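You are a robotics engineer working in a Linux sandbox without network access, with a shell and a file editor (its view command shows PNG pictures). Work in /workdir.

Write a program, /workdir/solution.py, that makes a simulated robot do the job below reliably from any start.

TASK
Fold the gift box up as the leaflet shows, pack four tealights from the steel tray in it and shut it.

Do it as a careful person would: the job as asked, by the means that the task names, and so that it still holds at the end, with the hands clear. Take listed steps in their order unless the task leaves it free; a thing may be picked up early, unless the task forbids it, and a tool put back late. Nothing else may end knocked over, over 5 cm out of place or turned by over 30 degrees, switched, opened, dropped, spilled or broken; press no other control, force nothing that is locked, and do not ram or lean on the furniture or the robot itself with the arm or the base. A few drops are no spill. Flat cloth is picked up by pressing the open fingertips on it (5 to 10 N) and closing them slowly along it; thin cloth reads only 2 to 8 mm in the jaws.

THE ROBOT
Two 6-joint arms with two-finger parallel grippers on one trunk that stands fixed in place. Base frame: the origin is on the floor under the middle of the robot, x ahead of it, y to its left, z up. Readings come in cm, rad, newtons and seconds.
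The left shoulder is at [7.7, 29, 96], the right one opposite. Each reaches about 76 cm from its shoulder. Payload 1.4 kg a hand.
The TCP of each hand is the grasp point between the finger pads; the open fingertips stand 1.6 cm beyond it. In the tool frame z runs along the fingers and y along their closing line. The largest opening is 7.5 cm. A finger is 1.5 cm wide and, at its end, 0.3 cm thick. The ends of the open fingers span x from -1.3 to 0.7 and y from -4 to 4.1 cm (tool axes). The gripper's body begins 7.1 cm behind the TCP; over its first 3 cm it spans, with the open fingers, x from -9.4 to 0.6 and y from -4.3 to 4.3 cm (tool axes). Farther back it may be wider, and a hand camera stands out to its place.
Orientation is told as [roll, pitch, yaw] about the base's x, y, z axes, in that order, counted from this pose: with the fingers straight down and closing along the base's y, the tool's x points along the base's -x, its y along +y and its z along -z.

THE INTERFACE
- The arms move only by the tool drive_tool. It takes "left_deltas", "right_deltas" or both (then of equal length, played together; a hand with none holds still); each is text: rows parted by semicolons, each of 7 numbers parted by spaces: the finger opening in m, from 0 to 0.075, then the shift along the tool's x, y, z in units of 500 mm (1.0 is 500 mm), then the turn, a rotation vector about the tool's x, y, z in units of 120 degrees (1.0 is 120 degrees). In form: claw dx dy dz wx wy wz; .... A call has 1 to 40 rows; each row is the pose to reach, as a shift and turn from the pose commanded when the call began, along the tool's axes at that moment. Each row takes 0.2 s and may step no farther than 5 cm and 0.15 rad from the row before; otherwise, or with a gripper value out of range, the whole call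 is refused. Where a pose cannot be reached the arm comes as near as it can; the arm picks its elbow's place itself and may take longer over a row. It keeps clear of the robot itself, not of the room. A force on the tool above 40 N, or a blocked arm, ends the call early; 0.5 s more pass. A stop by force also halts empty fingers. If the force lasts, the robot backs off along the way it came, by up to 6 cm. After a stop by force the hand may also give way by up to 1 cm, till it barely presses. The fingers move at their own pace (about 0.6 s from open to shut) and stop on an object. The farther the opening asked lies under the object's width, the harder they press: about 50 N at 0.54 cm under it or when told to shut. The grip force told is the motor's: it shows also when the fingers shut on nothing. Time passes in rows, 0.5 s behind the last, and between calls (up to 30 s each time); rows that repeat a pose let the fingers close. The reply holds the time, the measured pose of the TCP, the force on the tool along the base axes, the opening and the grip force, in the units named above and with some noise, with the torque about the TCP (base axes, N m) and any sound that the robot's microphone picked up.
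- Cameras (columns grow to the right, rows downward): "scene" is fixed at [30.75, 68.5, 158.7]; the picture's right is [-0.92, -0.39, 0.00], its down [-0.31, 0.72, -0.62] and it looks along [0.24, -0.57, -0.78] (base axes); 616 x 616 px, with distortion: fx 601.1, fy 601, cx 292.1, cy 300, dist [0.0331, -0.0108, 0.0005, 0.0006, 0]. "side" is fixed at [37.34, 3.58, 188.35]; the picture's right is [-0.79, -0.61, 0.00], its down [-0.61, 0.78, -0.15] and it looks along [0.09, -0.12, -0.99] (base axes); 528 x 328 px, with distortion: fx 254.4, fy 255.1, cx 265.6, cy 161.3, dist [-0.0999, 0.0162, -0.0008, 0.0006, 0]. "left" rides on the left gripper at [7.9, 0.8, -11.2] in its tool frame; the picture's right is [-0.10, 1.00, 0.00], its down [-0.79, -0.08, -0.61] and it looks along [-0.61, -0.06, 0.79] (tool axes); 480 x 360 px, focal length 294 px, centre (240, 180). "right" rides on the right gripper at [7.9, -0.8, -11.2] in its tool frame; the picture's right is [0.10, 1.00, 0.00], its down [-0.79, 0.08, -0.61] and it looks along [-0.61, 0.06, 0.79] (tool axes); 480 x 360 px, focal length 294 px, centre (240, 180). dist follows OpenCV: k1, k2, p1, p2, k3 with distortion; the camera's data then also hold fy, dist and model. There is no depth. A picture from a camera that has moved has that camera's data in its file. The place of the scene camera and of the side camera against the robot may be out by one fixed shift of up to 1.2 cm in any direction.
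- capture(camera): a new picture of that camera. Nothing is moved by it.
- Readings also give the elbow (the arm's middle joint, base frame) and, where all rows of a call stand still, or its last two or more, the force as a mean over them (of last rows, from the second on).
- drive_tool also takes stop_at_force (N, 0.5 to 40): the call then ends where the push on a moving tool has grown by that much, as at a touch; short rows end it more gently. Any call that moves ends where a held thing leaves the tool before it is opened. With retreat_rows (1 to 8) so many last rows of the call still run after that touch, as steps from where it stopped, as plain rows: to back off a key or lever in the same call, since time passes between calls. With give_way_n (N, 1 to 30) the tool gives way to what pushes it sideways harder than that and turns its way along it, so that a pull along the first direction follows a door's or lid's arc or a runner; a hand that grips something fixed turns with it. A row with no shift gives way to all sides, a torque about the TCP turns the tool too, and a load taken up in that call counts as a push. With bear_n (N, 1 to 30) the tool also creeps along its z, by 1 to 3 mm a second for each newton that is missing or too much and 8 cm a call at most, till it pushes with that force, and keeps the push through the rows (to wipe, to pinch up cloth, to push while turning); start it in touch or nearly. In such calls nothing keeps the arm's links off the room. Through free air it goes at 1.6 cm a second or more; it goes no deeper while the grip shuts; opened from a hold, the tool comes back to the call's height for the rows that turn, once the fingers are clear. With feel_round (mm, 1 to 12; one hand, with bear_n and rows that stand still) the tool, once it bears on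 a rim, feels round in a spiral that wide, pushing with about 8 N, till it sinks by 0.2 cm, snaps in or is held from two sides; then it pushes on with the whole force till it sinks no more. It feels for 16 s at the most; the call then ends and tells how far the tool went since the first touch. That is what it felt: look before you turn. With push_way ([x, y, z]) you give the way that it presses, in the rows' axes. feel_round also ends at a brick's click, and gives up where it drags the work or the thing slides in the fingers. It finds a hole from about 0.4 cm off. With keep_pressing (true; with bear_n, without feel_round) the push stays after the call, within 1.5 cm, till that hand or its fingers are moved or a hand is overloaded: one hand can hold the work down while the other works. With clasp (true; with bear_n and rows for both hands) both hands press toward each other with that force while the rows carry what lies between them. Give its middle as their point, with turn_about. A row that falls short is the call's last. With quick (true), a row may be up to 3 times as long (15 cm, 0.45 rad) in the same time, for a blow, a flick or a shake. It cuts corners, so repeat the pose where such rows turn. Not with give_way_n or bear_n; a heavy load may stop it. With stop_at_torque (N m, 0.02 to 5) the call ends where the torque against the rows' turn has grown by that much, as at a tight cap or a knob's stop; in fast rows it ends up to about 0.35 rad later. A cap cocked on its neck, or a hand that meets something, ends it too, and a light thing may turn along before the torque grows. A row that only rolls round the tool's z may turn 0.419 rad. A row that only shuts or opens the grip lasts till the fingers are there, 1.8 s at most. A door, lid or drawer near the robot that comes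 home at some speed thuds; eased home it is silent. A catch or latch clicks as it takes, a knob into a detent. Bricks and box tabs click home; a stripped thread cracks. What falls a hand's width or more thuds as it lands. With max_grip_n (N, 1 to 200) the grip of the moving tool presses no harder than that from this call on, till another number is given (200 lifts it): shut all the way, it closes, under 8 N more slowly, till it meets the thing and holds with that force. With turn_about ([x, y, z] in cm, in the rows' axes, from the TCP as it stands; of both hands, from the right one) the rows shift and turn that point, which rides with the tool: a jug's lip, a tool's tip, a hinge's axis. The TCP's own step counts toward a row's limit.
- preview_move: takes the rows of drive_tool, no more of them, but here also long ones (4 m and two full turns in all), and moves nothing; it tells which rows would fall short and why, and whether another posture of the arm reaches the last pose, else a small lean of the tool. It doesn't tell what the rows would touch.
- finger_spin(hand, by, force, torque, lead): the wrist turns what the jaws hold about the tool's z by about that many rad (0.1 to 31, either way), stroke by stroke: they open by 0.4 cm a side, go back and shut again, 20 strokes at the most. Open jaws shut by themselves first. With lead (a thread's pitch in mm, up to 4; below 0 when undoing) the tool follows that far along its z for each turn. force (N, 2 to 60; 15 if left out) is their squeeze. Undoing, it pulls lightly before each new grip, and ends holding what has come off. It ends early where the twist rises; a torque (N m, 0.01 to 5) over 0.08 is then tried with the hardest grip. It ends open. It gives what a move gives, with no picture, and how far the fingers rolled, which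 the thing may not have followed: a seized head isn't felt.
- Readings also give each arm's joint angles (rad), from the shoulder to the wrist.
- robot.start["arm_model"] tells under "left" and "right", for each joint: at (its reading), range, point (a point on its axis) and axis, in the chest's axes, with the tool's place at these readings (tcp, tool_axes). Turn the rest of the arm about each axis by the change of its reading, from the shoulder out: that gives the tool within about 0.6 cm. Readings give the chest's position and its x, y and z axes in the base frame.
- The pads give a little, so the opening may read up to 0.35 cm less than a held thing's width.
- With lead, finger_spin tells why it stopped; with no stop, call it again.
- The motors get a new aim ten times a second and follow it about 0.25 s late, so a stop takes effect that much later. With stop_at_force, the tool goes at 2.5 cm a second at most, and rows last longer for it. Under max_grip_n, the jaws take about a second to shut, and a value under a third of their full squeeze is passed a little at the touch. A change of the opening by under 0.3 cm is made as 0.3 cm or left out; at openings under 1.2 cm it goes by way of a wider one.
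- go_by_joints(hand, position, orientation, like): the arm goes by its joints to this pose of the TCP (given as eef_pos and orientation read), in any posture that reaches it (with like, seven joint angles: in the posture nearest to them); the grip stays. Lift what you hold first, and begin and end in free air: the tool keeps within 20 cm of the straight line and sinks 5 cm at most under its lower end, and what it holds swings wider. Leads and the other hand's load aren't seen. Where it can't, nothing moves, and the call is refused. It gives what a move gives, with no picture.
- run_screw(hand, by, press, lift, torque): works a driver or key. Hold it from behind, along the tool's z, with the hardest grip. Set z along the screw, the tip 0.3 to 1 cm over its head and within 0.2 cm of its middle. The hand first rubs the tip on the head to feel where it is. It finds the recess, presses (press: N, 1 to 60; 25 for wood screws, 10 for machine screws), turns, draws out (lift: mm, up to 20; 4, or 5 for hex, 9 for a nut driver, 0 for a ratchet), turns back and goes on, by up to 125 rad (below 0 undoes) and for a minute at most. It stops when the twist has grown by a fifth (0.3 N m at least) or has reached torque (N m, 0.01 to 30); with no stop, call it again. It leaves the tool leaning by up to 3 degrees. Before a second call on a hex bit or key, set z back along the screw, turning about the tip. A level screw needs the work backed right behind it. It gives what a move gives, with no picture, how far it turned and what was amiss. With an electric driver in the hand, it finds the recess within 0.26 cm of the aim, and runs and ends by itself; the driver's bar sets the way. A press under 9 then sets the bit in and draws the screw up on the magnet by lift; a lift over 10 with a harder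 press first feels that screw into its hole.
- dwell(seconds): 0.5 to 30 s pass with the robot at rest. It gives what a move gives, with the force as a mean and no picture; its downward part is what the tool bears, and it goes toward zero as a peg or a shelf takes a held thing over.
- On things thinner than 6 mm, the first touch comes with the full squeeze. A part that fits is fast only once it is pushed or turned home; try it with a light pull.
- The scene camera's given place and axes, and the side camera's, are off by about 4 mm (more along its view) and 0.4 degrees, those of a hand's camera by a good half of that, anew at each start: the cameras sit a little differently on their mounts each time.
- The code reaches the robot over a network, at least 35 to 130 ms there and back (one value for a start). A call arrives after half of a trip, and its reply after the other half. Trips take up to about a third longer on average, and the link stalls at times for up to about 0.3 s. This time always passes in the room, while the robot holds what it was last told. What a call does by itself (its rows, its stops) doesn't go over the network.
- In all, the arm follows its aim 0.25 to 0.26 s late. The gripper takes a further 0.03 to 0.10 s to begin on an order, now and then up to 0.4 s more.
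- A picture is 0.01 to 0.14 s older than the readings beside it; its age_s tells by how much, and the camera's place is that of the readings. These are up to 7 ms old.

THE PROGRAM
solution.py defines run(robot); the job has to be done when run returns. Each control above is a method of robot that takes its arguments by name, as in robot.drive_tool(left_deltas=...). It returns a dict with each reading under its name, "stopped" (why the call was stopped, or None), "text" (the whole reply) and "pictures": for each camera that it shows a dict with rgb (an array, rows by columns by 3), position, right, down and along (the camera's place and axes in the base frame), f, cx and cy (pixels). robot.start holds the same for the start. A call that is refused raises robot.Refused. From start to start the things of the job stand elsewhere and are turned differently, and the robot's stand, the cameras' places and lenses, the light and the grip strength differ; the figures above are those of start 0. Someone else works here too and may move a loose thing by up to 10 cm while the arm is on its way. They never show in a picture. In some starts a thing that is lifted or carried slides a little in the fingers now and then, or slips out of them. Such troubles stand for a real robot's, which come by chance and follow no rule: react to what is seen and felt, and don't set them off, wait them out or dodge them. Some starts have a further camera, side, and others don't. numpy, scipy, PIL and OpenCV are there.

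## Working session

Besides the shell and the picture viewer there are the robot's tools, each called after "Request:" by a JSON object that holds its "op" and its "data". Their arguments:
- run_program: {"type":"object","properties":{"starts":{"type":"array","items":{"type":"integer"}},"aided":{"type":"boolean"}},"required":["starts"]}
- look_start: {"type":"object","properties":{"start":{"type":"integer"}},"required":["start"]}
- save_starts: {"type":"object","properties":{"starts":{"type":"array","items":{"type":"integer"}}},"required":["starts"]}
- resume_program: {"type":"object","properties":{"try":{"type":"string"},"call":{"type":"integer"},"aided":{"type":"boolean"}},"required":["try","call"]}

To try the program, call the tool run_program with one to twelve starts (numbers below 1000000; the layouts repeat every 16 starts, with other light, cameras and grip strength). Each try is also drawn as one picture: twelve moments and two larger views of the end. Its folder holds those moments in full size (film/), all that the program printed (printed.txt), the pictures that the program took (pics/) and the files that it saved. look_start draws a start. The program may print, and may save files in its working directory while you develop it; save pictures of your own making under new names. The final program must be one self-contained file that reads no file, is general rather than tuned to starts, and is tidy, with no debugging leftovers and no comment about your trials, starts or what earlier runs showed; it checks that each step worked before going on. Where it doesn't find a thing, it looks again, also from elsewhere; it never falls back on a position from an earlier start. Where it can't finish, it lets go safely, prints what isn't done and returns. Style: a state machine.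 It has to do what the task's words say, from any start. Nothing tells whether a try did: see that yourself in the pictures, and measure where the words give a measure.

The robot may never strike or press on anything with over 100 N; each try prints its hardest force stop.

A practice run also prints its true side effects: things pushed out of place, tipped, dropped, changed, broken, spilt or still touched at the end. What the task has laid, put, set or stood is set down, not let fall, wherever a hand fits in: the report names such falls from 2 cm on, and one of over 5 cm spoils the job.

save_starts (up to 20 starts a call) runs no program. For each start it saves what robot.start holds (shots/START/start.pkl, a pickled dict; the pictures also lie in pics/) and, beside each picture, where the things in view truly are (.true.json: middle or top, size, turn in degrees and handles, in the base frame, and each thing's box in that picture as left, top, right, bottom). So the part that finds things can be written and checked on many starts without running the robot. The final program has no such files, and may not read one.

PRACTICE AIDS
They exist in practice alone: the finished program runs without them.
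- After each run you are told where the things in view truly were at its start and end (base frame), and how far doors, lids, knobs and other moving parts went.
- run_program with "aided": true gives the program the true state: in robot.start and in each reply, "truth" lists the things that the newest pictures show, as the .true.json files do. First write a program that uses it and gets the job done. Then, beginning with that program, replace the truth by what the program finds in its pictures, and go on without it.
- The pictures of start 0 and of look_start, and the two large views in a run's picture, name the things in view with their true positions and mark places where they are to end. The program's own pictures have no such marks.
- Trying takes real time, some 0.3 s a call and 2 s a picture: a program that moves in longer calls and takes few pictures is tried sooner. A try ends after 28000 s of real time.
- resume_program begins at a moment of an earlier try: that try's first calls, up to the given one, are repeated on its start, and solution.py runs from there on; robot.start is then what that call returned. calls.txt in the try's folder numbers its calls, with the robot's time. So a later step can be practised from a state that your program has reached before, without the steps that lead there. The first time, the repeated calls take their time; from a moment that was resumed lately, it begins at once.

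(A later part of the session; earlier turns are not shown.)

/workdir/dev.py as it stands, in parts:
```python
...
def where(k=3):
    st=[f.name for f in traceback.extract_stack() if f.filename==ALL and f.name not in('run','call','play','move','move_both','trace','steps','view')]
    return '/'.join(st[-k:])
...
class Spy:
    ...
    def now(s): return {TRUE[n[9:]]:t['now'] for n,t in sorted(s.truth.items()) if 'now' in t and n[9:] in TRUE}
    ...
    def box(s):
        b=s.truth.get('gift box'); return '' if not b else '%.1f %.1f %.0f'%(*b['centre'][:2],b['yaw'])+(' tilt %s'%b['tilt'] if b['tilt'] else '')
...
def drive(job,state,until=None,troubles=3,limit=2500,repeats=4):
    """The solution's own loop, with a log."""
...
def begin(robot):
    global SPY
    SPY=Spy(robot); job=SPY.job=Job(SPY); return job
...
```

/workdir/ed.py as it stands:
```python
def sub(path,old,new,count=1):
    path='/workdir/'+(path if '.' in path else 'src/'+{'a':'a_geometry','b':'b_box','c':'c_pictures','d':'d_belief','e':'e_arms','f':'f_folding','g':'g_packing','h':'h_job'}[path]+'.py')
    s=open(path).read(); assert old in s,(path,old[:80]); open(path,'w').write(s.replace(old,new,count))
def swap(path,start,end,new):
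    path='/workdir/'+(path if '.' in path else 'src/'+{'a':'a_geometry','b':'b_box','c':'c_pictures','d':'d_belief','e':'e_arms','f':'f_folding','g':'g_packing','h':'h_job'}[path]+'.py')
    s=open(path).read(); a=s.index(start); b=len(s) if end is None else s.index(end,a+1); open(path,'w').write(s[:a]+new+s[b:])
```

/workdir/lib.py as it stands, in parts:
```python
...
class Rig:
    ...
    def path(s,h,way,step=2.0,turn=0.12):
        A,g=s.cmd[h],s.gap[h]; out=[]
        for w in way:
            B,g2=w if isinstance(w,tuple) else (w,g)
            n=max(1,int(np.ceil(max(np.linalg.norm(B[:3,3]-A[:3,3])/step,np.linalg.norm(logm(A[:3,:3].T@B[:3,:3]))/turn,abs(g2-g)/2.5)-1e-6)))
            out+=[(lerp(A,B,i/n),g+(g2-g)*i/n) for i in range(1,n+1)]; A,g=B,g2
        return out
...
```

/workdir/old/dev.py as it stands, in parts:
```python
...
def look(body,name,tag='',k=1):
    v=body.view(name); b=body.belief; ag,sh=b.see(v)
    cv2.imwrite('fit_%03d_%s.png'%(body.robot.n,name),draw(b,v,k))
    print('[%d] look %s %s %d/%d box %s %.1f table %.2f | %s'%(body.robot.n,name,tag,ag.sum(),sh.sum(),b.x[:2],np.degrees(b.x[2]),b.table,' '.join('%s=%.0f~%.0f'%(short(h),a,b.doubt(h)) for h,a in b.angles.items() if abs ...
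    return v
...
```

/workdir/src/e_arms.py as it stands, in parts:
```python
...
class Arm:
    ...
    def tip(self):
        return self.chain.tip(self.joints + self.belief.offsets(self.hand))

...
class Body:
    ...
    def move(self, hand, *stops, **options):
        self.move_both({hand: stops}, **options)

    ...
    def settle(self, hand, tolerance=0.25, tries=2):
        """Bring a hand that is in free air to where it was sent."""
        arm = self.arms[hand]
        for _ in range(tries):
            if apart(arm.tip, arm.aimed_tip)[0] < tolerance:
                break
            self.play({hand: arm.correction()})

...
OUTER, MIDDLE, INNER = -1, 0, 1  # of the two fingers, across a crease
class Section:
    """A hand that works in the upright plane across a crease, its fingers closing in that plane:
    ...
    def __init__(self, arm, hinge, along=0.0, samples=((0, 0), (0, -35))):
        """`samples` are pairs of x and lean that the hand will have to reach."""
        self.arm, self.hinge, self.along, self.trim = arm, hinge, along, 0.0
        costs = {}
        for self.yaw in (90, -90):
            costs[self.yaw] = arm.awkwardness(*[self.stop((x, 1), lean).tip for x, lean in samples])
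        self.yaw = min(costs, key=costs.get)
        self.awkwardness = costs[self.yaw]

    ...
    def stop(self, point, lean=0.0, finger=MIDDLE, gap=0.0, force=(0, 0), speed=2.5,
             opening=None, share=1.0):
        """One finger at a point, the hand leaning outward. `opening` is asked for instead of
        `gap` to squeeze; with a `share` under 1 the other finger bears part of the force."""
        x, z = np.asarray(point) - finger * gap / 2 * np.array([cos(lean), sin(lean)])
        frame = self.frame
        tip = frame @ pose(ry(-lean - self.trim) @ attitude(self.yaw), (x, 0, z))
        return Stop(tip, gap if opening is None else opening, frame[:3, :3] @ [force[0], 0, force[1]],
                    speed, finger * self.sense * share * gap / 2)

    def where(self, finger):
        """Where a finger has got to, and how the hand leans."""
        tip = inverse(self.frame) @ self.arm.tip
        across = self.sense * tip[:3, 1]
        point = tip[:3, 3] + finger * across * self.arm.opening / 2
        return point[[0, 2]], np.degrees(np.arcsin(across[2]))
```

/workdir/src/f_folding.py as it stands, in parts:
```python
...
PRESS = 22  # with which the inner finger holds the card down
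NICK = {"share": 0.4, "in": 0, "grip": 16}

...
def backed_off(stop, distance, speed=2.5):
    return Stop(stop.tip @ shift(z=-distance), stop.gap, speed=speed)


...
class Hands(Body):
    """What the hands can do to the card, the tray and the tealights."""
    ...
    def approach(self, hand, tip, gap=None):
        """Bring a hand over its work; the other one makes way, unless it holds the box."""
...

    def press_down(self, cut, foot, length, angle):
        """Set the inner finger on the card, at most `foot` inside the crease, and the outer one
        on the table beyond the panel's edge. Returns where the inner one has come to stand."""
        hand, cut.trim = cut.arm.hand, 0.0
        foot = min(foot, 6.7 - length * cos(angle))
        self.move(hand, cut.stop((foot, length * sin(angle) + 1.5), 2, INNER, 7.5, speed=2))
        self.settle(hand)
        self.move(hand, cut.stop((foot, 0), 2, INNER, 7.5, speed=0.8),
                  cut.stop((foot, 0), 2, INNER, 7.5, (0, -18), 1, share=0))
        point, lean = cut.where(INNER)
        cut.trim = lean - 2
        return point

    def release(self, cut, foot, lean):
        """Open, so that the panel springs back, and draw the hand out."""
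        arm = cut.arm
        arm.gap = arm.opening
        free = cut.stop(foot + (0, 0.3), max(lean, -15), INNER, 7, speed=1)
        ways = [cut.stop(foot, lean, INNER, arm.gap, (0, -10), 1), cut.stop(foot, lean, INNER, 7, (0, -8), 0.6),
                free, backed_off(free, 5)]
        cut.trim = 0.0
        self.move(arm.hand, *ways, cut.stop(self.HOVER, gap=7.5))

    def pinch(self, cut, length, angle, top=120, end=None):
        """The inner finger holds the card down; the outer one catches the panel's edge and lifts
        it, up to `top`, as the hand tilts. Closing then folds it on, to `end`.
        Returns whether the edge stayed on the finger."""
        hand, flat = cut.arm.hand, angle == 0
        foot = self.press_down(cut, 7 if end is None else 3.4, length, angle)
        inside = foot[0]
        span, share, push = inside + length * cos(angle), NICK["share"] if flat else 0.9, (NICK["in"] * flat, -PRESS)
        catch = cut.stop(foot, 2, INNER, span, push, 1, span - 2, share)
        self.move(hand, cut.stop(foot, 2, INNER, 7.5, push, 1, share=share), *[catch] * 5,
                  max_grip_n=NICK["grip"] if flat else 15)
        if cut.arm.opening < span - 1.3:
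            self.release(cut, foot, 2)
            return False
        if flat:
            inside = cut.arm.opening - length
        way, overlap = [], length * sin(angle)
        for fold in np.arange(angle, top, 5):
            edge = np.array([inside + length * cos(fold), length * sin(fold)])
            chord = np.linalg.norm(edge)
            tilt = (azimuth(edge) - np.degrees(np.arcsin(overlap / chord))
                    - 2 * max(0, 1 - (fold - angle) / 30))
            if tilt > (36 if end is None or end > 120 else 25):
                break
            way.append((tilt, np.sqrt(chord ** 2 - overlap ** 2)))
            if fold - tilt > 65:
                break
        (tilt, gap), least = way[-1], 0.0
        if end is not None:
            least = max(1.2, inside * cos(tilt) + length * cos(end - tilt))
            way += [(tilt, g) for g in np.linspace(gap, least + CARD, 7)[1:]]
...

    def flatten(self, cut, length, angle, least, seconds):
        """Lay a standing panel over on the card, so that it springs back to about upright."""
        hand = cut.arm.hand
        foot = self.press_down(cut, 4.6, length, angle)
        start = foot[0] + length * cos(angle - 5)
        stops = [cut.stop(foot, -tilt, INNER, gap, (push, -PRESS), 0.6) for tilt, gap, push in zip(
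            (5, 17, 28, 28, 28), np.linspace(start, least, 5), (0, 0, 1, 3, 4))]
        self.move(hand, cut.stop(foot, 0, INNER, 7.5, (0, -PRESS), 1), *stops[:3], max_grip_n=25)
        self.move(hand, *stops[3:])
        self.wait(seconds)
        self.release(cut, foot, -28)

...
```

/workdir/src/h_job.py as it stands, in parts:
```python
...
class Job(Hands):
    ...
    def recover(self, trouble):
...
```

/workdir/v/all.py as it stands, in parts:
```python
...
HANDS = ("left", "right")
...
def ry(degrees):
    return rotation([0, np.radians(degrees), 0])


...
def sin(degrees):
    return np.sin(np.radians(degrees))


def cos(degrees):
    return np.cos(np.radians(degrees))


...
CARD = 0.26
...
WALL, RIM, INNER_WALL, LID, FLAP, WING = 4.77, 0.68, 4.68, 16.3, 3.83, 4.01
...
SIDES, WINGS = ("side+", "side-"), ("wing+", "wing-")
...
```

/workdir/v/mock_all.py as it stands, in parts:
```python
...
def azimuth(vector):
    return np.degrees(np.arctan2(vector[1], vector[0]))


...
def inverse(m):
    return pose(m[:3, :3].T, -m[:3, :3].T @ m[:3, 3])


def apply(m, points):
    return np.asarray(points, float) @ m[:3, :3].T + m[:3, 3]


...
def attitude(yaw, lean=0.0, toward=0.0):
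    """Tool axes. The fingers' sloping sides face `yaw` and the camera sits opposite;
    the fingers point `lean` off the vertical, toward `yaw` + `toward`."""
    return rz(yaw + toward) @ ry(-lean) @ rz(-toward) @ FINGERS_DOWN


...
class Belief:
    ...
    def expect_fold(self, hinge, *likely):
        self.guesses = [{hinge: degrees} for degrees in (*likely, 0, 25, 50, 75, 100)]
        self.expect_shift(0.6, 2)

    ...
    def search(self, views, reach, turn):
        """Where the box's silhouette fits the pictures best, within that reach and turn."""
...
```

```bash
cd /workdir && cat ed.py && python - <<'E'
from ed import *
swap('f','    def press_down(','    def release(','''    def press_down(self, cut, foot, length, angle):
        """Set the inner finger on the card, at most `foot` inside the crease, and the outer one
        on the table beyond the panel's edge. Returns where the inner one has come to stand."""
        hand = cut.arm.hand
        foot = min(foot, 6.6 - length * cos(angle))
        self.move(hand, cut.stop((foot, length * sin(angle) + 1.3), 2, INNER, 7.5, speed=2))
        self.settle(hand)
        self.move(hand, cut.stop((foot, -0.4), 2, INNER, 7.5, speed=0.8),
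                  cut.stop((foot, -0.4), 2, INNER, 7.5, (0, -14), 1, share=0.3))
        return cut.where(INNER)

''')
swap('f','    def release(','    def flatten(','''    def release(self, cut, foot, lean):
        """Open, so that the panel springs back, and draw the hand out."""
        arm = cut.arm
        arm.gap = arm.opening
        free = cut.stop(foot + (0, 0.5), max(lean, -15), INNER, 7, speed=1)
        self.move(arm.hand, cut.stop(foot, lean, INNER, arm.gap, (0, -10), 1),
                  cut.stop(foot, lean, INNER, 7, (0, -8), 0.6), free, backed_off(free, 5),
                  cut.stop(self.HOVER, gap=7.5))

    def pinch(self, cut, length, angle, top=120, end=None):
        """The inner finger holds the card down; the outer one catches the panel's edge and lifts
        it, up to `top`, as the hand tilts. Closing then folds it on, to `end`.
        Returns whether the edge stayed on the finger."""
        hand, flat, push = cut.arm.hand, angle == 0, (0, -PRESS)
        foot = self.press_down(cut, 7 if end is None else 3.4, length, angle)
        inside = foot[0]
        span = inside + length * cos(angle)
        if flat:  # as the hand stays, closing tips it onto the outer finger
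            catch = cut.stop(foot, NICK["lean"], INNER, 7.5, push, 1, length - 0.5, NICK["share"])
        else:
            catch = cut.stop(foot, 2, INNER, span, push, 1, span - 2)
        self.move(hand, cut.stop(foot, NICK["lean"] if flat else 2, INNER, 7.5, push, 1, share=0.3), *[catch] * 5,
                  max_grip_n=NICK["grip"] if flat else 15)
        if cut.arm.opening < (length - 0.2 if flat else span - 1.3):
            self.release(cut, foot, 2)
            return False
        if flat:
            foot, inside = cut.where(INNER), cut.arm.opening - length
        way, overlap = [], length * sin(angle)
        for fold in np.arange(angle, top, 5):
            edge = np.array([inside + length * cos(fold), length * sin(fold)])
            chord = np.linalg.norm(edge)
            tilt = (azimuth(edge) - np.degrees(np.arcsin(overlap / chord))
                    - 2 * max(0, 1 - (fold - angle) / 30))
            if tilt > (36 if end is None or end > 120 else 25):
                break
            way.append((tilt, np.sqrt(chord ** 2 - overlap ** 2)))
            if fold - tilt > 65:
                break
        (tilt, gap), least = way[-1], 0.0
        if end is not None:
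            least = max(1.2, inside * cos(tilt) + length * cos(end - tilt))
            way += [(tilt, g) for g in np.linspace(gap, least + CARD, 7)[1:]]
        stops = [cut.stop(foot, -t, INNER, g, push, 0.6, max(g - 2, least)) for t, g in way]
        for i in range(0, len(stops), 10 if flat else 5):
            self.move(hand, *stops[i:i + (10 if flat else 5)])
        kept = cut.arm.opening > way[-1][1] - 1.2
        self.release(cut, foot, -tilt)
        return kept

''')
sub('f','NICK = {"share": 0.4, "in": 0, "grip": 16}','NICK = {"share": 0.3, "lean": 3, "grip": 10}')
sub('e','self.arm, self.hinge, self.along, self.trim = arm, hinge, along, 0.0','self.arm, self.hinge, self.along = arm, hinge, along')
sub('e','ry(-lean - self.trim)','ry(-lean)')
swap('e','        """Where a finger has got to, and how','XXXX' if 0 else '        tip = inverse(self.frame)','        """Where a finger has got to."""\n')
sub('e','''        across = self.sense * tip[:3, 1]
        point = tip[:3, 3] + finger * across * self.arm.opening / 2
        return point[[0, 2]], np.degrees(np.arcsin(across[2]))''','''        return apply(tip, (0, finger * self.sense * self.arm.opening / 2, 0))[[0, 2]]''')
E
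tail -8 src/e_arms.py
cat > solution.py <<'E'
import sys; sys.path.insert(0,'/workdir')
import dev
from dev import *
def run(robot):
    job=dev.begin(robot); dev.drive(job,job.find_things,until='move_tray_aside'); spy=job.robot
    cut=min((Section(job.arms[h],hinge,al) for h in HANDS for hinge in SIDES for al in(-4,0,4)),key=lambda c:c.awkwardness+0.05*abs(c.along))
    hand=cut.arm.hand; arm=cut.arm; job.approach(hand,cut.stop((-1,14)).tip); job.look(hand); job.move(hand,cut.stop(job.HOVER,gap=7.5))
    _rel,_pd=Hands.release,Hands.press_down; res=[]
    def pd(s,*a):
        f=_pd(s,*a); o=cut.where(OUTER); res.append('%s: foot %.1f %.2f dz %.2f'%(list(dev.NICK.values()),*f,f[1]-o[1])); return f
    def rel(s,cut,foot,lean):
        res[-1]+=' -> %.1f g%.1f N%.0f s%.0f'%(foot[0],arm.opening,arm.squeeze,spy.now()[cut.hinge]); _rel(s,cut,foot,lean); res[-1]+=' '+spy.box()
    Hands.release,Hands.press_down=rel,pd
    for share,lean,grip in((0.3,3,10),(0.3,2,10),(0.3,4.5,10),(0.7,3,10),(0,3,10),(0.3,3,14),(0.3,3,8)):
        dev.NICK.update({'share':share,'lean':lean,'grip':grip})
        try:
            job.belief.expect_fold(cut.hinge,0); job.look(hand); job.pinch(cut,WALL,0,top=16)
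        except Failed as e: res.append(str(e)[:80]); job.recover(e); job.move(hand,cut.stop(job.HOVER,gap=7.5))
    print('RES',cut.hinge,cut.along,cut.yaw,hand); print('\n'.join('RES '+r for r in res))
E
```

```text
def sub(path,old,new,count=1):
    path='/workdir/'+(path if '.' in path else 'src/'+{'a':'a_geometry','b':'b_box','c':'c_pictures','d':'d_belief','e':'e_arms','f':'f_folding','g':'g_packing','h':'h_job'}[path]+'.py')
    s=open(path).read(); assert old in s,(path,old[:80]); open(path,'w').write(s.replace(old,new,count))
def swap(path,start,end,new):
    path='/workdir/'+(path if '.' in path else 'src/'+{'a':'a_geometry','b':'b_box','c':'c_pictures','d':'d_belief','e':'e_arms','f':'f_folding','g':'g_packing','h':'h_job'}[path]+'.py')
    s=open(path).read(); a=s.index(start); b=len(s) if end is None else s.index(end,a+1); open(path,'w').write(s[:a]+new+s[b:])
        tip = frame @ pose(ry(-lean) @ attitude(self.yaw), (x, 0, z))
        return Stop(tip, gap if opening is None else opening, frame[:3, :3] @ [force[0], 0, force[1]],
                    speed, finger * self.sense * share * gap / 2)

    def where(self, finger):
        """Where a finger has got to."""
        tip = inverse(self.frame) @ self.arm.tip
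        return apply(tip, (0, finger * self.sense * self.arm.opening / 2, 0))[[0, 2]]
```

Request:
{"op": "run_program", "data": {"starts": [5,12,14], "aided": true}}

```text
start 5: the program ran to its end; ended at 96 s after 61 calls; force stops 0; side effects: none; picture: runs/069_start5/film.png
truly, at the start (base frame, cm): gift box middle [29.9, 38.0, 74.1], turned -162.0 degrees; tealight middle [34.6, -19.3, 75.4], turned 21.0 degrees; gift box inside top [29.9, 37.8, 74.3], turned -162.0 degrees; tealight middle [42.3, -16.4, 75.4], turned 41.0 degrees; tealight middle [39.1, -8.0, 75.4], turned 81.0 degrees; tealight middle [31.4, -10.9, 75.4], turned 61.0 degrees; steel tray middle [36.9, -13.6, 74.6], turned -159.0 degrees; gift box lid flap middle [39.9, 7.9, 74.1], turned to 0.0 degrees (shut 90.0, open 0.0); gift box right lid wing middle [27.8, 14.2, 74.1], turned to 0.0 degrees (shut 90.0, open 0.0); gift box right back ear middle [23.4, 24.2, 74.1], turned to 0.0 degrees (shut 90.0, open 0.0); gift box back wall middle [33.4, 27.5, 74.1], turned to -0.0 degrees (shut 90.0, open 0.0); gift box lid middle [36.7, 17.5, 74.1], turned to 0.0 degrees (shut 90.0, open 0.0); gift box right side middle [19.9, 34.7, 74.1], turned to 0.0 degrees (shut 90.0, open 0.0); gift box left lid wing middle [45.9, 20.2, 74.1], turned to 0.0 degrees (shut 90.0, open 0.0); gift box left back ear middle [43.4, 30.9, 74.1], turned to 0.0 degrees (shut 90.0, open 0.0); gift box left side middle [39.9, 41.4, 74.1], turned to 0.0 degrees (shut 90.0, open 0.0)
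truly, at the end (base frame, cm): gift box middle [31.7, 38.6, 74.2], turned -164.0 degrees; tealight middle [34.6, -19.3, 75.4], turned 21.0 degrees; gift box inside top [31.7, 38.5, 74.3], turned -164.0 degrees; tealight middle [42.3, -16.4, 75.4], turned 41.0 degrees; tealight middle [39.1, -8.0, 75.4], turned 81.0 degrees; tealight middle [31.4, -10.9, 75.4], turned 61.0 degrees; gift box left side middle [41.8, 41.6, 74.4], turned to 4.8 degrees (shut 90.0, open 0.0); gift box left back ear middle [44.9, 31.0, 74.4], turned to 0.0 degrees (shut 90.0, open 0.0); gift box left front ear middle [38.6, 52.4, 74.4], turned to 0.1 degrees (shut 90.0, open 0.0); gift box front wall middle [28.6, 49.3, 74.2], turned to 0.0 degrees (shut 90.0, open 0.0); gift box back wall middle [34.8, 28.0, 74.2], turned to -0.0 degrees (shut 90.0, open 0.0); gift box wall top middle [27.8, 51.9, 74.2], turned to -0.0 degrees (shut 90.0, open 0.0); gift box inner wall middle [27.0, 54.5, 74.2], turned to -0.0 degrees (shut 90.0, open 0.0); gift box right side middle [21.5, 35.7, 74.2], turned to 0.0 degrees (shut 90.0, open 0.0); gift box left lid wing middle [47.0, 20.3, 74.2], turned to 0.0 degrees (shut 90.0, open 0.0); gift box right back ear middle [24.7, 25.1, 74.2], turned to 0.0 degrees (shut 90.0, open 0.0)
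truly, parts that move: gift box lid flap turns from 90 (shut) to 0 (open) degrees: 0 at the start, 0 to 0 on the way, 0 at the end; gift box right lid wing turns from 90 (shut) to 0 (open) degrees: 0 at the start, 0 to 0 on the way, 0 at the end; gift box right back ear turns from 90 (shut) to 0 (open) degrees: 0 at the start, 0 to 0 on the way, 0 at the end; gift box back wall turns from 90 (shut) to 0 (open) degrees: -0 at the start, -0 to -0 on the way, -0 at the end; gift box lid turns from 90 (shut) to 0 (open) degrees: 0 at the start, 0 to 0 on the way, 0 at the end; gift box right side turns from 90 (shut) to 0 (open) degrees: 0 at the start, 0 to 0 on the way, 0 at the end; gift box left lid wing turns from 90 (shut) to 0 (open) degrees: 0 at the start, 0 to 0 on the way, 0 at the end; gift box left back ear turns from 90 (shut) to 0 (open) degrees: 0 at the start, 0 to 0 on the way, 0 at the end

start 12: the program ran to its end; ended at 94 s after 65 calls; force stops 0; side effects: none; picture: runs/069_start12/film.png
truly, at the start (base frame, cm): gift box middle [49.8, 35.0, 74.1], turned -169.0 degrees; tealight middle [51.5, -17.9, 75.4], turned -92.0 degrees; gift box inside top [49.9, 34.8, 74.3], turned -169.0 degrees; tealight middle [58.7, -14.0, 75.4], turned -112.0 degrees; tealight middle [47.3, -10.0, 75.4], turned -132.0 degrees; tealight middle [54.5, -6.1, 75.4], turned -152.0 degrees; gift box right back ear middle [41.6, 22.2, 74.1], turned to 0.0 degrees (shut 90.0, open 0.0); gift box right lid wing middle [44.7, 11.6, 74.1], turned to 0.0 degrees (shut 90.0, open 0.0); gift box right side middle [39.5, 33.0, 74.1], turned to 0.0 degrees (shut 90.0, open 0.0); gift box back wall middle [52.0, 24.1, 74.1], turned to -0.0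 degrees (shut 90.0, open 0.0); gift box lid middle [54.0, 13.8, 74.1], turned to 0.0 degrees (shut 90.0, open 0.0); gift box right front ear middle [37.3, 44.0, 74.1], turned to -0.0 degrees (shut 90.0, open 0.0); steel tray middle [53.0, -12.0, 74.6], turned 28.0 degrees; gift box lid flap middle [55.9, 3.9, 74.1], turned to 0.0 degrees (shut 90.0, open 0.0); gift box front wall middle [47.7, 45.9, 74.1], turned to -0.0 degrees (shut 90.0, open 0.0); gift box left back ear middle [62.3, 26.2, 74.1], turned to 0.0 degrees (shut 90.0, open 0.0)
truly, at the end (base frame, cm): gift box middle [46.9, 34.7, 74.2], turned -167.0 degrees; tealight middle [51.5, -17.9, 75.4], turned -92.0 degrees; gift box inside top [46.9, 34.5, 74.3], turned -167.0 degrees; tealight middle [58.7, -14.0, 75.4], turned -112.0 degrees; tealight middle [47.3, -10.0, 75.4], turned -132.0 degrees; tealight middle [54.5, -6.1, 75.4], turned -152.0 degrees; gift box right side middle [36.6, 32.3, 74.3], turned to 4.4 degrees (shut 90.0, open 0.0); gift box right front ear middle [34.0, 43.2, 74.3], turned to 0.0 degrees (shut 90.0, open 0.0); gift box back wall middle [49.4, 23.9, 74.2], turned to 0.0 degrees (shut 90.0, open 0.0); gift box front wall middle [44.3, 45.5, 74.2], turned to 0.1 degrees (shut 90.0, open 0.0); gift box wall top middle [43.7, 48.2, 74.2], turned to -0.0 degrees (shut 90.0, open 0.0); gift box inner wall middle [43.1, 50.8, 74.2], turned to -0.0 degrees (shut 90.0, open 0.0); gift box left side middle [57.2, 37.2, 74.2], turned to 0.0 degrees (shut 90.0, open 0.0); gift box right lid wing middle [42.6, 11.2, 74.2], turned to 0.0 degrees (shut 90.0, open 0.0); gift box left back ear middle [59.7, 26.4, 74.2], turned to 0.0 degrees (shut 90.0, open 0.0); gift box left front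 ear middle [54.6, 48.1, 74.2], turned to 0.0 degrees (shut 90.0, open 0.0)
truly, parts that move: gift box right back ear turns from 90 (shut) to 0 (open) degrees: 0 at the start, 0 to 0 on the way, 0 at the end; gift box right lid wing turns from 90 (shut) to 0 (open) degrees: 0 at the start, 0 to 0 on the way, 0 at the end; gift box right side turns from 90 (shut) to 0 (open) degrees: 0 at the start, 0 to 18.3 on the way, 4.4 at the end; gift box back wall turns from 90 (shut) to 0 (open) degrees: -0 at the start, -0 to -0 on the way, 0 at the end; gift box lid turns from 90 (shut) to 0 (open) degrees: 0 at the start, 0 to 0 on the way, 0 at the end; gift box right front ear turns from 90 (shut) to 0 (open) degrees: -0 at the start, -0 to -0 on the way, 0 at the end; gift box lid flap turns from 90 (shut) to 0 (open) degrees: 0 at the start, 0 to 0 on the way, 0 at the end; gift box front wall turns from 90 (shut) to 0 (open) degrees: -0 at the start, -0 to 0.1 on the way, 0.1 at the end

start 14: the program ran to its end; ended at 97 s after 67 calls; force stops 0; side effects: none; picture: runs/069_start14/film.png
truly, at the start (base frame, cm): gift box middle [46.1, 42.2, 74.1], turned 170.0 degrees; tealight middle [47.8, -9.2, 75.4], turned 147.0 degrees; gift box inside top [46.1, 42.1, 74.3], turned 170.0 degrees; tealight middle [36.0, -12.3, 75.4], turned -153.0 degrees; tealight middle [42.8, -16.8, 75.4], turned -173.0 degrees; tealight middle [40.9, -4.8, 75.4], turned 167.0 degrees; gift box right lid wing middle [33.0, 22.2, 74.1], turned to 0.0 degrees (shut 90.0, open 0.0); gift box right back ear middle [33.9, 33.1, 74.1], turned to 0.0 degrees (shut 90.0, open 0.0); gift box lid middle [42.5, 20.9, 74.1], turned to 0.0 degrees (shut 90.0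, open 0.0); gift box back wall middle [44.3, 31.3, 74.1], turned to -0.0 degrees (shut 90.0, open 0.0); gift box lid flap middle [40.8, 11.0, 74.1], turned to 0.0 degrees (shut 90.0, open 0.0); gift box right side middle [35.7, 44.0, 74.1], turned to 0.0 degrees (shut 90.0, open 0.0); gift box left lid wing middle [51.9, 19.0, 74.1], turned to 0.0 degrees (shut 90.0, open 0.0); leaflet middle [43.0, -59.4, 125.3], turned -180.0 degrees; gift box left back ear middle [54.7, 29.6, 74.1], turned to 0.0 degrees (shut 90.0, open 0.0); steel tray middle [41.9, -10.8, 74.6], turned -33.0 degrees
truly, at the end (base frame, cm): gift box middle [42.9, 43.0, 74.1], turned 172.0 degrees; tealight middle [47.8, -9.2, 75.4], turned 147.0 degrees; gift box inside top [42.9, 42.8, 74.3], turned 172.0 degrees; tealight middle [36.0, -12.3, 75.4], turned -153.0 degrees; tealight middle [42.8, -16.8, 75.4], turned -173.0 degrees; tealight middle [40.9, -4.8, 75.4], turned 167.0 degrees; gift box right side middle [32.4, 44.4, 74.3], turned to 3.8 degrees (shut 90.0, open 0.0); gift box right back ear middle [31.0, 33.4, 74.3], turned to 0.0 degrees (shut 90.0, open 0.0); gift box right front ear middle [33.9, 55.5, 74.3], turned to 0.0 degrees (shut 90.0, open 0.0); gift box back wall middle [41.4, 32.0, 74.2], turned to 0.0 degrees (shut 90.0, open 0.0); gift box front wall middle [44.4, 53.9, 74.2], turned to 0.1 degrees (shut 90.0, open 0.0); gift box wall top middle [44.7, 56.7, 74.2], turned to -0.0 degrees (shut 90.0, open 0.0); gift box inner wall middle [45.1, 59.3, 74.2], turned to -0.0 degrees (shut 90.0, open 0.0); gift box left side middle [53.4, 41.6, 74.2], turned to 0.0 degrees (shut 90.0, open 0.0); gift box right lid wing middle [30.5, 22.5, 74.2], turned to 0.0 degrees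 (shut 90.0, open 0.0); gift box left back ear middle [51.9, 30.6, 74.2], turned to 0.0 degrees (shut 90.0, open 0.0)
truly, parts that move: gift box right lid wing turns from 90 (shut) to 0 (open) degrees: 0 at the start, 0 to 0 on the way, 0 at the end; gift box right back ear turns from 90 (shut) to 0 (open) degrees: 0 at the start, 0 to 0 on the way, 0 at the end; gift box lid turns from 90 (shut) to 0 (open) degrees: 0 at the start, 0 to 0 on the way, 0 at the end; gift box back wall turns from 90 (shut) to 0 (open) degrees: -0 at the start, -0 to -0 on the way, 0 at the end; gift box lid flap turns from 90 (shut) to 0 (open) degrees: 0 at the start, 0 to 0 on the way, 0 at the end; gift box right side turns from 90 (shut) to 0 (open) degrees: 0 at the start, 0 to 17.7 on the way, 3.8 at the end; gift box left lid wing turns from 90 (shut) to 0 (open) degrees: 0 at the start, 0 to 0 on the way, 0 at the end; gift box left back ear turns from 90 (shut) to 0 (open) degrees: 0 at the start, 0 to 0 on the way, 0 at the end
```

```bash
cd /workdir && for s in 5 12 14; do echo S$s; grep -E '^R|Error|!!' runs/069_start$s/log.txt; done
```

```text
S5
RES side- 0 90 left
RES [0.3, 3, 10]: foot 2.1 -0.30 dz 0.32 -> 1.7 g4.6 N0 s1 29.9 38.0 -162
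RES [0.3, 2, 10]: foot 1.6 -0.30 dz 0.22 -> 1.4 g6.2 N8 s19 30.2 38.1 -162
RES [0.3, 4.5, 10]: foot 1.7 -0.35 dz 0.26 -> 0.1 g4.7 N13 s17 30.5 38.2 -162
RES [0.7, 3, 10]: foot 2.0 -0.33 dz 0.35 -> 1.0 g5.6 N10 s18 30.7 38.3 -162
RES [0, 3, 10]: foot 1.9 -0.33 dz 0.30 -> 1.1 g3.9 N0 s4 30.8 38.3 -163
RES [0.3, 3, 14]: foot 1.5 -0.33 dz 0.23 -> 0.5 g5.5 N10 s19 31.4 38.5 -163
RES [0.3, 3, 8]: foot 1.8 -0.36 dz 0.29 -> 0.8 g5.3 N8 s18 31.7 38.6 -164
S12
RES side+ 0 90 left
RES [0.3, 3, 10]: foot 1.5 -0.34 dz 0.16 -> 0.4 g6.3 N6 s17 49.2 35.0 -168
RES [0.3, 2, 10]: foot 1.5 -0.32 dz 0.17 -> 0.9 g6.6 N8 s16 48.9 34.9 -168
RES [0.3, 4.5, 10]: foot 1.5 -0.34 dz 0.18 -> -0.7 g5.0 N6 s18 48.6 34.9 -168
RES [0.7, 3, 10]: foot 1.7 -0.25 dz 0.21 -> 0.3 g6.3 N8 s17 48.1 34.9 -168
RES [0, 3, 10]: foot 1.6 -0.23 dz 0.20 -> 0.5 g6.0 N6 s18 47.7 34.8 -167
RES [0.3, 3, 14]: foot 1.6 -0.30 dz 0.20 -> 0.3 g5.8 N11 s18 47.4 34.8 -167
RES [0.3, 3, 8]: foot 1.3 -0.24 dz 0.16 -> -0.2 g5.8 N7 s17 46.9 34.7 -167
S14
RES side+ 0 90 left
RES [0.3, 3, 10]: foot 1.5 -0.24 dz 0.15 -> 0.6 g6.3 N6 s16 45.6 42.3 171
RES [0.3, 2, 10]: foot 1.4 -0.23 dz 0.18 -> 0.9 g6.3 N12 s17 45.3 42.4 171
RES [0.3, 4.5, 10]: foot 1.2 -0.27 dz 0.15 -> -0.5 g5.2 N11 s18 44.9 42.5 171
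RES [0.7, 3, 10]: foot 1.5 -0.26 dz 0.17 -> 0.5 g6.2 N11 s17 44.4 42.6 171
RES [0, 3, 10]: foot 1.3 -0.26 dz 0.15 -> 0.4 g6.1 N8 s17 43.8 42.8 172
RES [0.3, 3, 14]: foot 1.5 -0.25 dz 0.17 -> 0.6 g6.2 N10 s16 43.3 42.9 172
RES [0.3, 3, 8]: foot 1.8 -0.20 dz 0.24 -> 0.9 g6.5 N8 s17 42.9 43.0 172
```

```bash
cd /workdir && python - <<'E'
from ed import *
sub('f','NICK = {"share": 0.3, "lean": 3, "grip": 10}\n','')
swap('f','        if flat:  # as the hand stays','        if cut.arm.opening < (length','''        stand = cut.stop(foot, 2.3, INNER, 7.5, push, 1, share=0.5)
        if flat:  # as the hand stays, closing tips it onto the outer finger
            catch = cut.stop(foot, 2.3, INNER, 7.5, push, 1, length - 0.5, 0.5)
        else:
            catch = cut.stop(foot, 2, INNER, span, push, 1, span - 2)
        self.move(hand, stand, *[catch] * 5, max_grip_n=12 if flat else 15)
''')
E
cat > solution.py <<'E'
import sys; sys.path.insert(0,'/workdir')
import dev
def run(robot):
    job=dev.begin(robot); dev.drive(job,job.find_things,until='raise_lid',troubles=2)
E
cat > lg.py <<'E'
"""lg.py RUN [from-state] : compact logs"""
import sys,glob,re
run=sys.argv[1]; pat=sys.argv[2] if len(sys.argv)>2 else '.'
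for d in sorted(glob.glob('/workdir/runs/%s*'%run),key=lambda d:int(d.split('start')[-1])):
    print('#####',d.split('/')[-1]); on=pat=='.'
    for l in open(d+'/log.txt'):
        l=l.rstrip()
        if l.startswith('==') and re.search(pat,l): on=True
        if not on and not re.search('TROUBLE|END|Error|!!|ENOUGH',l): continue
        m=re.match(r'\[(\d+)\] (\S+) (\w\w) (\d+)/(\d+) x(\d+)( LOST)? box (\S+) (\S+) (\S+) z(\S+) \|(.*)',l)
        if m:
            bad=max(abs(float(m[8])),abs(float(m[9])))>0.8 or abs(float(m[10]))>2 or abs(float(m[11]))>0.6
            if 'survey' in l and not m[7] and not m[12].strip(): continue
            if not (m[12].strip() or bad or m[7]): continue
            l=' %s %s%s%s%s'%(m[1],m[2].split('/')[-1],m[7] or '',' box %s %s %s z%s'%m.group(8,9,10,11) if bad else '',re.sub(r'~[0-3]\(','(',m[12]))
        if re.match(r'\[\d+\] tray \d',l): continue
        print(re.sub(r', real \d+','',l)[:230])
E
```

```text
(no output)
```

Request:
{"op": "run_program", "data": {"starts": [0,2,5,8], "aided": true}}

```text
start 0: the program ran to its end; ended at 69 s after 67 calls; force stops 0; side effects: gift tray was pushed out of place; picture: runs/070_start0/film.png
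truly, at the start (base frame, cm): gift box middle [52.7, 27.2, 74.1], turned -170.0 degrees; tealight middle [52.4, -17.1, 75.4], turned 69.0 degrees; gift box inside top [52.7, 27.1, 74.3], turned -170.0 degrees; tealight middle [53.8, -26.0, 75.4], turned 29.0 degrees; tealight middle [44.3, -18.4, 75.4], turned 49.0 degrees; tealight middle [45.7, -27.3, 75.4], turned 9.0 degrees; gift box right back ear middle [44.3, 14.5, 74.1], turned to 0.0 degrees (shut 90.0, open 0.0); gift box right lid wing middle [47.3, 3.9, 74.1], turned to 0.0 degrees (shut 90.0, open 0.0); gift box right side middle [42.3, 25.3, 74.1], turned to 0.0 degrees (shut 90.0, open 0.0); gift box back wall middle [54.7, 16.4, 74.1], turned to -0.0 degrees (shut 90.0, open 0.0); leaflet middle [48.0, -64.4, 125.3], turned -180.0 degrees; gift box lid middle [56.6, 6.0, 74.1], turned to 0.0 degrees (shut 90.0, open 0.0); gift box right front ear middle [40.3, 36.4, 74.1], turned to -0.0 degrees (shut 90.0, open 0.0); gift box lid flap middle [58.5, -3.9, 74.1], turned to 0.0 degrees (shut 90.0, open 0.0); gift box front wall middle [50.7, 38.1, 74.1], turned to -0.0 degrees (shut 90.0, open 0.0); gift box left back ear middle [65.1, 18.3, 74.1], turned to 0.0 degrees (shut 90.0, open 0.0)
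truly, at the end (base frame, cm): gift box middle [52.7, 27.2, 74.1], turned -170.0 degrees; tealight middle [44.3, -35.5, 75.4], turned 56.0 degrees; gift box inside top [52.7, 27.1, 74.3], turned -170.0 degrees; tealight middle [52.8, -29.3, 75.4], turned 41.0 degrees; tealight middle [48.8, -33.3, 75.4], turned 68.0 degrees; tealight middle [49.7, -20.8, 75.4], turned 80.0 degrees; steel tray middle [47.2, -26.9, 74.6], turned -158.0 degrees; gift box right front ear middle [40.3, 36.4, 74.1], turned to -0.0 degrees (shut 90.0, open 0.0); gift box lid flap middle [58.5, -3.9, 74.1], turned to 0.0 degrees (shut 90.0, open 0.0); gift box inner wall middle [49.7, 43.5, 74.1], turned to 0.0 degrees (shut 90.0, open 0.0); gift box wall top middle [50.2, 40.8, 74.1], turned to -0.0 degrees (shut 90.0, open 0.0); gift box front wall middle [50.7, 38.1, 74.1], turned to -0.0 degrees (shut 90.0, open 0.0); gift box right side middle [42.3, 25.3, 74.1], turned to 0.0 degrees (shut 90.0, open 0.0); gift box right lid wing middle [47.3, 3.9, 74.1], turned to 0.0 degrees (shut 90.0, open 0.0); gift box lid middle [56.6, 6.0, 74.1], turned to 0.0 degrees (shut 90.0, open 0.0); gift box left front ear middle [61.0, 40.2, 74.1], turned to -0.0 degrees (shut 90.0, open 0.0)
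truly, parts that move: gift box right back ear turns from 90 (shut) to 0 (open) degrees: 0 at the start, 0 to 0 on the way, 0 at the end; gift box right lid wing turns from 90 (shut) to 0 (open) degrees: 0 at the start, 0 to 0 on the way, 0 at the end; gift box right side turns from 90 (shut) to 0 (open) degrees: 0 at the start, 0 to 0 on the way, 0 at the end; gift box back wall turns from 90 (shut) to 0 (open) degrees: -0 at the start, -0 to -0 on the way, -0 at the end; gift box lid turns from 90 (shut) to 0 (open) degrees: 0 at the start, 0 to 0 on the way, 0 at the end; gift box right front ear turns from 90 (shut) to 0 (open) degrees: -0 at the start, -0 to -0 on the way, -0 at the end; gift box lid flap turns from 90 (shut) to 0 (open) degrees: 0 at the start, 0 to 0 on the way, 0 at the end; gift box front wall turns from 90 (shut) to 0 (open) degrees: -0 at the start, -0 to -0 on the way, -0 at the end

start 2: the program ran to its end; ended at 126 s after 84 calls; force stops 0; side effects: gift tray was pushed out of place; gift is still touched; gift right side is still touched; picture: runs/070_start2/film.png
truly, at the start (base frame, cm): gift box middle [32.5, 18.7, 74.1], turned 6.0 degrees; tealight middle [30.2, -35.4, 75.4], turned 116.0 degrees; gift box inside top [32.5, 18.9, 74.3], turned 6.0 degrees; tealight middle [38.9, -37.6, 75.4], turned 76.0 degrees; tealight middle [40.9, -29.6, 75.4], turned 96.0 degrees; tealight middle [32.2, -27.4, 75.4], turned 136.0 degrees; steel tray middle [35.5, -32.5, 74.6], turned -104.0 degrees; gift box inner wall middle [34.3, 2.3, 74.1], turned to 0.0 degrees (shut 90.0, open 0.0); gift box left front ear middle [23.3, 6.4, 74.1], turned to -0.0 degrees (shut 90.0, open 0.0); gift box wall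 top middle [34.0, 5.0, 74.1], turned to -0.0 degrees (shut 90.0, open 0.0); gift box front wall middle [33.7, 7.7, 74.1], turned to -0.0 degrees (shut 90.0, open 0.0); gift box left side middle [22.0, 17.6, 74.1], turned to -0.0 degrees (shut 90.0, open 0.0); gift box right front ear middle [44.3, 8.7, 74.1], turned to -0.0 degrees (shut 90.0, open 0.0); gift box right side middle [43.0, 19.9, 74.1], turned to 0.0 degrees (shut 90.0, open 0.0); leaflet middle [61.3, 8.7, 87.3], turned -106.0 degrees; gift box left back ear middle [20.8, 28.5, 74.1], turned to 0.0 degrees (shut 90.0, open 0.0)
truly, at the end (base frame, cm): gift box middle [26.0, 17.4, 74.1], turned 0.0 degrees; tealight middle [34.1, -42.7, 75.4], turned 128.0 degrees; gift box inside top [26.0, 17.6, 74.3], turned 0.0 degrees; tealight middle [43.1, -43.1, 75.4], turned 88.0 degrees; tealight middle [43.4, -35.0, 75.4], turned 108.0 degrees; tealight middle [34.4, -34.6, 75.4], turned 148.0 degrees; gift box right side middle [34.2, 17.4, 76.6], turned to 88.9 degrees (shut 90.0, open 0.0); gift box right back ear middle [34.3, 28.4, 76.5], turned to 1.1 degrees (shut 90.0, open 0.0); gift box back wall middle [26.1, 28.5, 74.2], turned to 0.0 degrees (shut 90.0, open 0.0); gift box right front ear middle [34.1, 6.1, 76.6], turned to 1.0 degrees (shut 90.0, open 0.0); gift box front wall middle [26.0, 6.3, 74.2], turned to 0.1 degrees (shut 90.0, open 0.0); gift box wall top middle [25.9, 3.6, 74.2], turned to -0.0 degrees (shut 90.0, open 0.0); gift box left side middle [15.5, 17.5, 74.2], turned to 0.1 degrees (shut 90.0, open 0.0); gift box inner wall middle [25.9, 0.9, 74.2], turned to -0.0 degrees (shut 90.0, open 0.0); gift box left back ear middle [15.6, 28.5, 74.2], turned to 0.0 degrees (shut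 90.0, open 0.0); gift box left front ear middle [15.4, 6.3, 74.2], turned to 0.0 degrees (shut 90.0, open 0.0)
truly, parts that move: gift box inner wall turns from 90 (shut) to 0 (open) degrees: 0 at the start, 0 to 0 on the way, -0 at the end; gift box left front ear turns from 90 (shut) to 0 (open) degrees: -0 at the start, -0 to 0.1 on the way, 0 at the end; gift box wall top turns from 90 (shut) to 0 (open) degrees: -0 at the start, -0 to -0 on the way, -0 at the end; gift box front wall turns from 90 (shut) to 0 (open) degrees: -0 at the start, -0 to 0.3 on the way, 0.1 at the end; gift box left side turns from 90 (shut) to 0 (open) degrees: -0 at the start, -0 to 0.1 on the way, 0.1 at the end; gift box right front ear turns from 90 (shut) to 0 (open) degrees: -0 at the start, -12.1 to 1 on the way, 1 at the end; gift box right side turns from 90 (shut) to 0 (open) degrees: 0 at the start, 0 to 141.5 on the way, 88.9 at the end; gift box left back ear turns from 90 (shut) to 0 (open) degrees: 0 at the start, 0 to 0 on the way, 0 at the end

start 5: the program ran to its end; ended at 110 s after 75 calls; force stops 0; side effects: gift tray was pushed out of place; gift is still touched; picture: runs/070_start5/film.png
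truly, at the start (base frame, cm): gift box middle [29.9, 38.0, 74.1], turned -162.0 degrees; tealight middle [34.6, -19.3, 75.4], turned 21.0 degrees; gift box inside top [29.9, 37.8, 74.3], turned -162.0 degrees; tealight middle [42.3, -16.4, 75.4], turned 41.0 degrees; tealight middle [39.1, -8.0, 75.4], turned 81.0 degrees; tealight middle [31.4, -10.9, 75.4], turned 61.0 degrees; steel tray middle [36.9, -13.6, 74.6], turned -159.0 degrees; gift box lid flap middle [39.9, 7.9, 74.1], turned to 0.0 degrees (shut 90.0, open 0.0); gift box right lid wing middle [27.8, 14.2, 74.1], turned to 0.0 degrees (shut 90.0, open 0.0); gift box right back ear middle [23.4, 24.2, 74.1], turned to 0.0 degrees (shut 90.0, open 0.0); gift box back wall middle [33.4, 27.5, 74.1], turned to -0.0 degrees (shut 90.0, open 0.0); gift box lid middle [36.7, 17.5, 74.1], turned to 0.0 degrees (shut 90.0, open 0.0); gift box right side middle [19.9, 34.7, 74.1], turned to 0.0 degrees (shut 90.0, open 0.0); gift box left lid wing middle [45.9, 20.2, 74.1], turned to 0.0 degrees (shut 90.0, open 0.0); gift box left back ear middle [43.4, 30.9, 74.1], turned to 0.0 degrees (shut 90.0, open 0.0); gift box left side middle [39.9, 41.4, 74.1], turned to 0.0 degrees (shut 90.0, open 0.0)
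truly, at the end (base frame, cm): gift box middle [24.8, 34.9, 74.1], turned -161.0 degrees; tealight middle [35.8, -44.7, 75.4], turned -2.0 degrees; gift box inside top [24.8, 34.8, 74.3], turned -161.0 degrees; tealight middle [44.0, -45.0, 75.4], turned 17.0 degrees; tealight middle [44.3, -35.9, 75.4], turned 57.0 degrees; tealight middle [36.2, -35.6, 75.4], turned 39.0 degrees; gift box left side middle [34.5, 38.2, 75.2], turned to 26.0 degrees (shut 90.0, open 0.0); gift box left front ear middle [30.9, 48.9, 75.2], turned to -0.0 degrees (shut 90.0, open 0.0); gift box left back ear middle [38.0, 27.8, 75.2], turned to 0.0 degrees (shut 90.0, open 0.0); gift box front wall middle [21.2, 45.4, 74.2], turned to 0.1 degrees (shut 90.0, open 0.0); gift box back wall middle [28.3, 24.4, 74.2], turned to 0.0 degrees (shut 90.0, open 0.0); gift box wall top middle [20.3, 48.0, 74.2], turned to -0.1 degrees (shut 90.0, open 0.0); gift box inner wall middle [19.5, 50.6, 74.2], turned to -0.0 degrees (shut 90.0, open 0.0); gift box right side middle [14.7, 31.5, 74.2], turned to 0.0 degrees (shut 90.0, open 0.0); gift box left lid wing middle [40.8, 17.2, 74.2], turned to 0.1 degrees (shut 90.0, open 0.0); gift box right front ear middle [11.2, 42.2, 74.2], turned to -0.0 degrees (shut 90.0, open 0.0)
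truly, parts that move: gift box lid flap turns from 90 (shut) to 0 (open) degrees: 0 at the start, 0 to 0 on the way, 0 at the end; gift box right lid wing turns from 90 (shut) to 0 (open) degrees: 0 at the start, 0 to 0 on the way, 0 at the end; gift box right back ear turns from 90 (shut) to 0 (open) degrees: 0 at the start, 0 to 0.1 on the way, 0.1 at the end; gift box back wall turns from 90 (shut) to 0 (open) degrees: -0 at the start, -0 to -0 on the way, 0 at the end; gift box lid turns from 90 (shut) to 0 (open) degrees: 0 at the start, 0 to 0 on the way, 0 at the end; gift box right side turns from 90 (shut) to 0 (open) degrees: 0 at the start, 0 to 0 on the way, 0 at the end; gift box left lid wing turns from 90 (shut) to 0 (open) degrees: 0 at the start, 0 to 0.1 on the way, 0.1 at the end; gift box left back ear turns from 90 (shut) to 0 (open) degrees: 0 at the start, 0 to 0 on the way, 0 at the end

start 8: the program ran to its end; ended at 339 s after 200 calls; force stops 0; side effects: gift tray was pushed out of place; picture: runs/070_start8/film.png
truly, at the start (base frame, cm): gift box middle [49.7, 36.2, 74.1], turned -156.0 degrees; tealight middle [48.1, -16.2, 75.4], turned 110.0 degrees; gift box inside top [49.8, 36.0, 74.3], turned -156.0 degrees; tealight middle [42.8, -22.4, 75.4], turned 90.0 degrees; tealight middle [49.7, -28.2, 75.4], turned 50.0 degrees; tealight middle [55.0, -22.0, 75.4], turned 70.0 degrees; steel tray middle [48.9, -22.2, 74.6], turned -130.0 degrees; gift box right back ear middle [44.5, 21.8, 74.1], turned to 0.0 degrees (shut 90.0, open 0.0); gift box right lid wing middle [49.7, 12.2, 74.1], turned to 0.0 degrees (shut 90.0, open 0.0); gift box right side middle [40.0, 31.9, 74.1], turned to -0.0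 degrees (shut 90.0, open 0.0); gift box back wall middle [54.1, 26.0, 74.1], turned to -0.0 degrees (shut 90.0, open 0.0); gift box lid middle [58.4, 16.3, 74.1], turned to 0.0 degrees (shut 90.0, open 0.0); gift box right front ear middle [35.6, 42.2, 74.1], turned to -0.0 degrees (shut 90.0, open 0.0); gift box lid flap middle [62.4, 7.1, 74.1], turned to 0.0 degrees (shut 90.0, open 0.0)
truly, at the end (base frame, cm): gift box middle [35.2, 5.9, 74.1], turned -168.0 degrees; tealight middle [40.7, -35.0, 75.4], turned 149.0 degrees; gift box inside top [35.2, 5.7, 74.3], turned -168.0 degrees; tealight middle [40.7, -43.3, 75.4], turned 130.0 degrees; tealight middle [49.7, -43.3, 75.4], turned 89.0 degrees; tealight middle [49.7, -35.1, 75.4], turned 109.0 degrees; gift box left side middle [45.5, 8.1, 74.6], turned to 10.9 degrees (shut 90.0, open 0.0); gift box left front ear middle [43.1, 19.1, 74.6], turned to 0.3 degrees (shut 90.0, open 0.0); gift box left back ear middle [47.7, -2.7, 74.6], turned to 0.1 degrees (shut 90.0, open 0.0); gift box front wall middle [32.9, 16.7, 74.2], turned to 0.0 degrees (shut 90.0, open 0.0); gift box wall top middle [32.3, 19.4, 74.2], turned to -0.0 degrees (shut 90.0, open 0.0); gift box back wall middle [37.5, -4.9, 74.1], turned to -0.0 degrees (shut 90.0, open 0.0); gift box inner wall middle [31.8, 22.1, 74.2], turned to -0.0 degrees (shut 90.0, open 0.0); gift box right side middle [26.8, 4.1, 76.5], turned to 80.0 degrees (shut 90.0, open 0.0); gift box right front ear middle [24.4, 15.1, 76.5], turned to -0.5 degrees (shut 90.0, open 0.0); gift box right back ear middle [29.0, -6.7, 76.5], turned to -0.5 degrees (shut 90.0, open 0.0)
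truly, parts that move: gift box right back ear turns from 90 (shut) to 0 (open) degrees: 0 at the start, -6.3 to 0 on the way, -0.5 at the end; gift box right lid wing turns from 90 (shut) to 0 (open) degrees: 0 at the start, 0 to 0 on the way, 0 at the end; gift box right side turns from 90 (shut) to 0 (open) degrees: -0 at the start, -0 to 138.2 on the way, 80 at the end; gift box back wall turns from 90 (shut) to 0 (open) degrees: -0 at the start, -0 to 0.1 on the way, -0 at the end; gift box lid turns from 90 (shut) to 0 (open) degrees: 0 at the start, 0 to 0 on the way, -0 at the end; gift box right front ear turns from 90 (shut) to 0 (open) degrees: -0 at the start, -6.4 to -0 on the way, -0.5 at the end; gift box lid flap turns from 90 (shut) to 0 (open) degrees: 0 at the start, 0 to 0 on the way, 0 at the end; gift box front wall turns from 90 (shut) to 0 (open) degrees: -0 at the start, -0 to 0.3 on the way, 0 at the end
```

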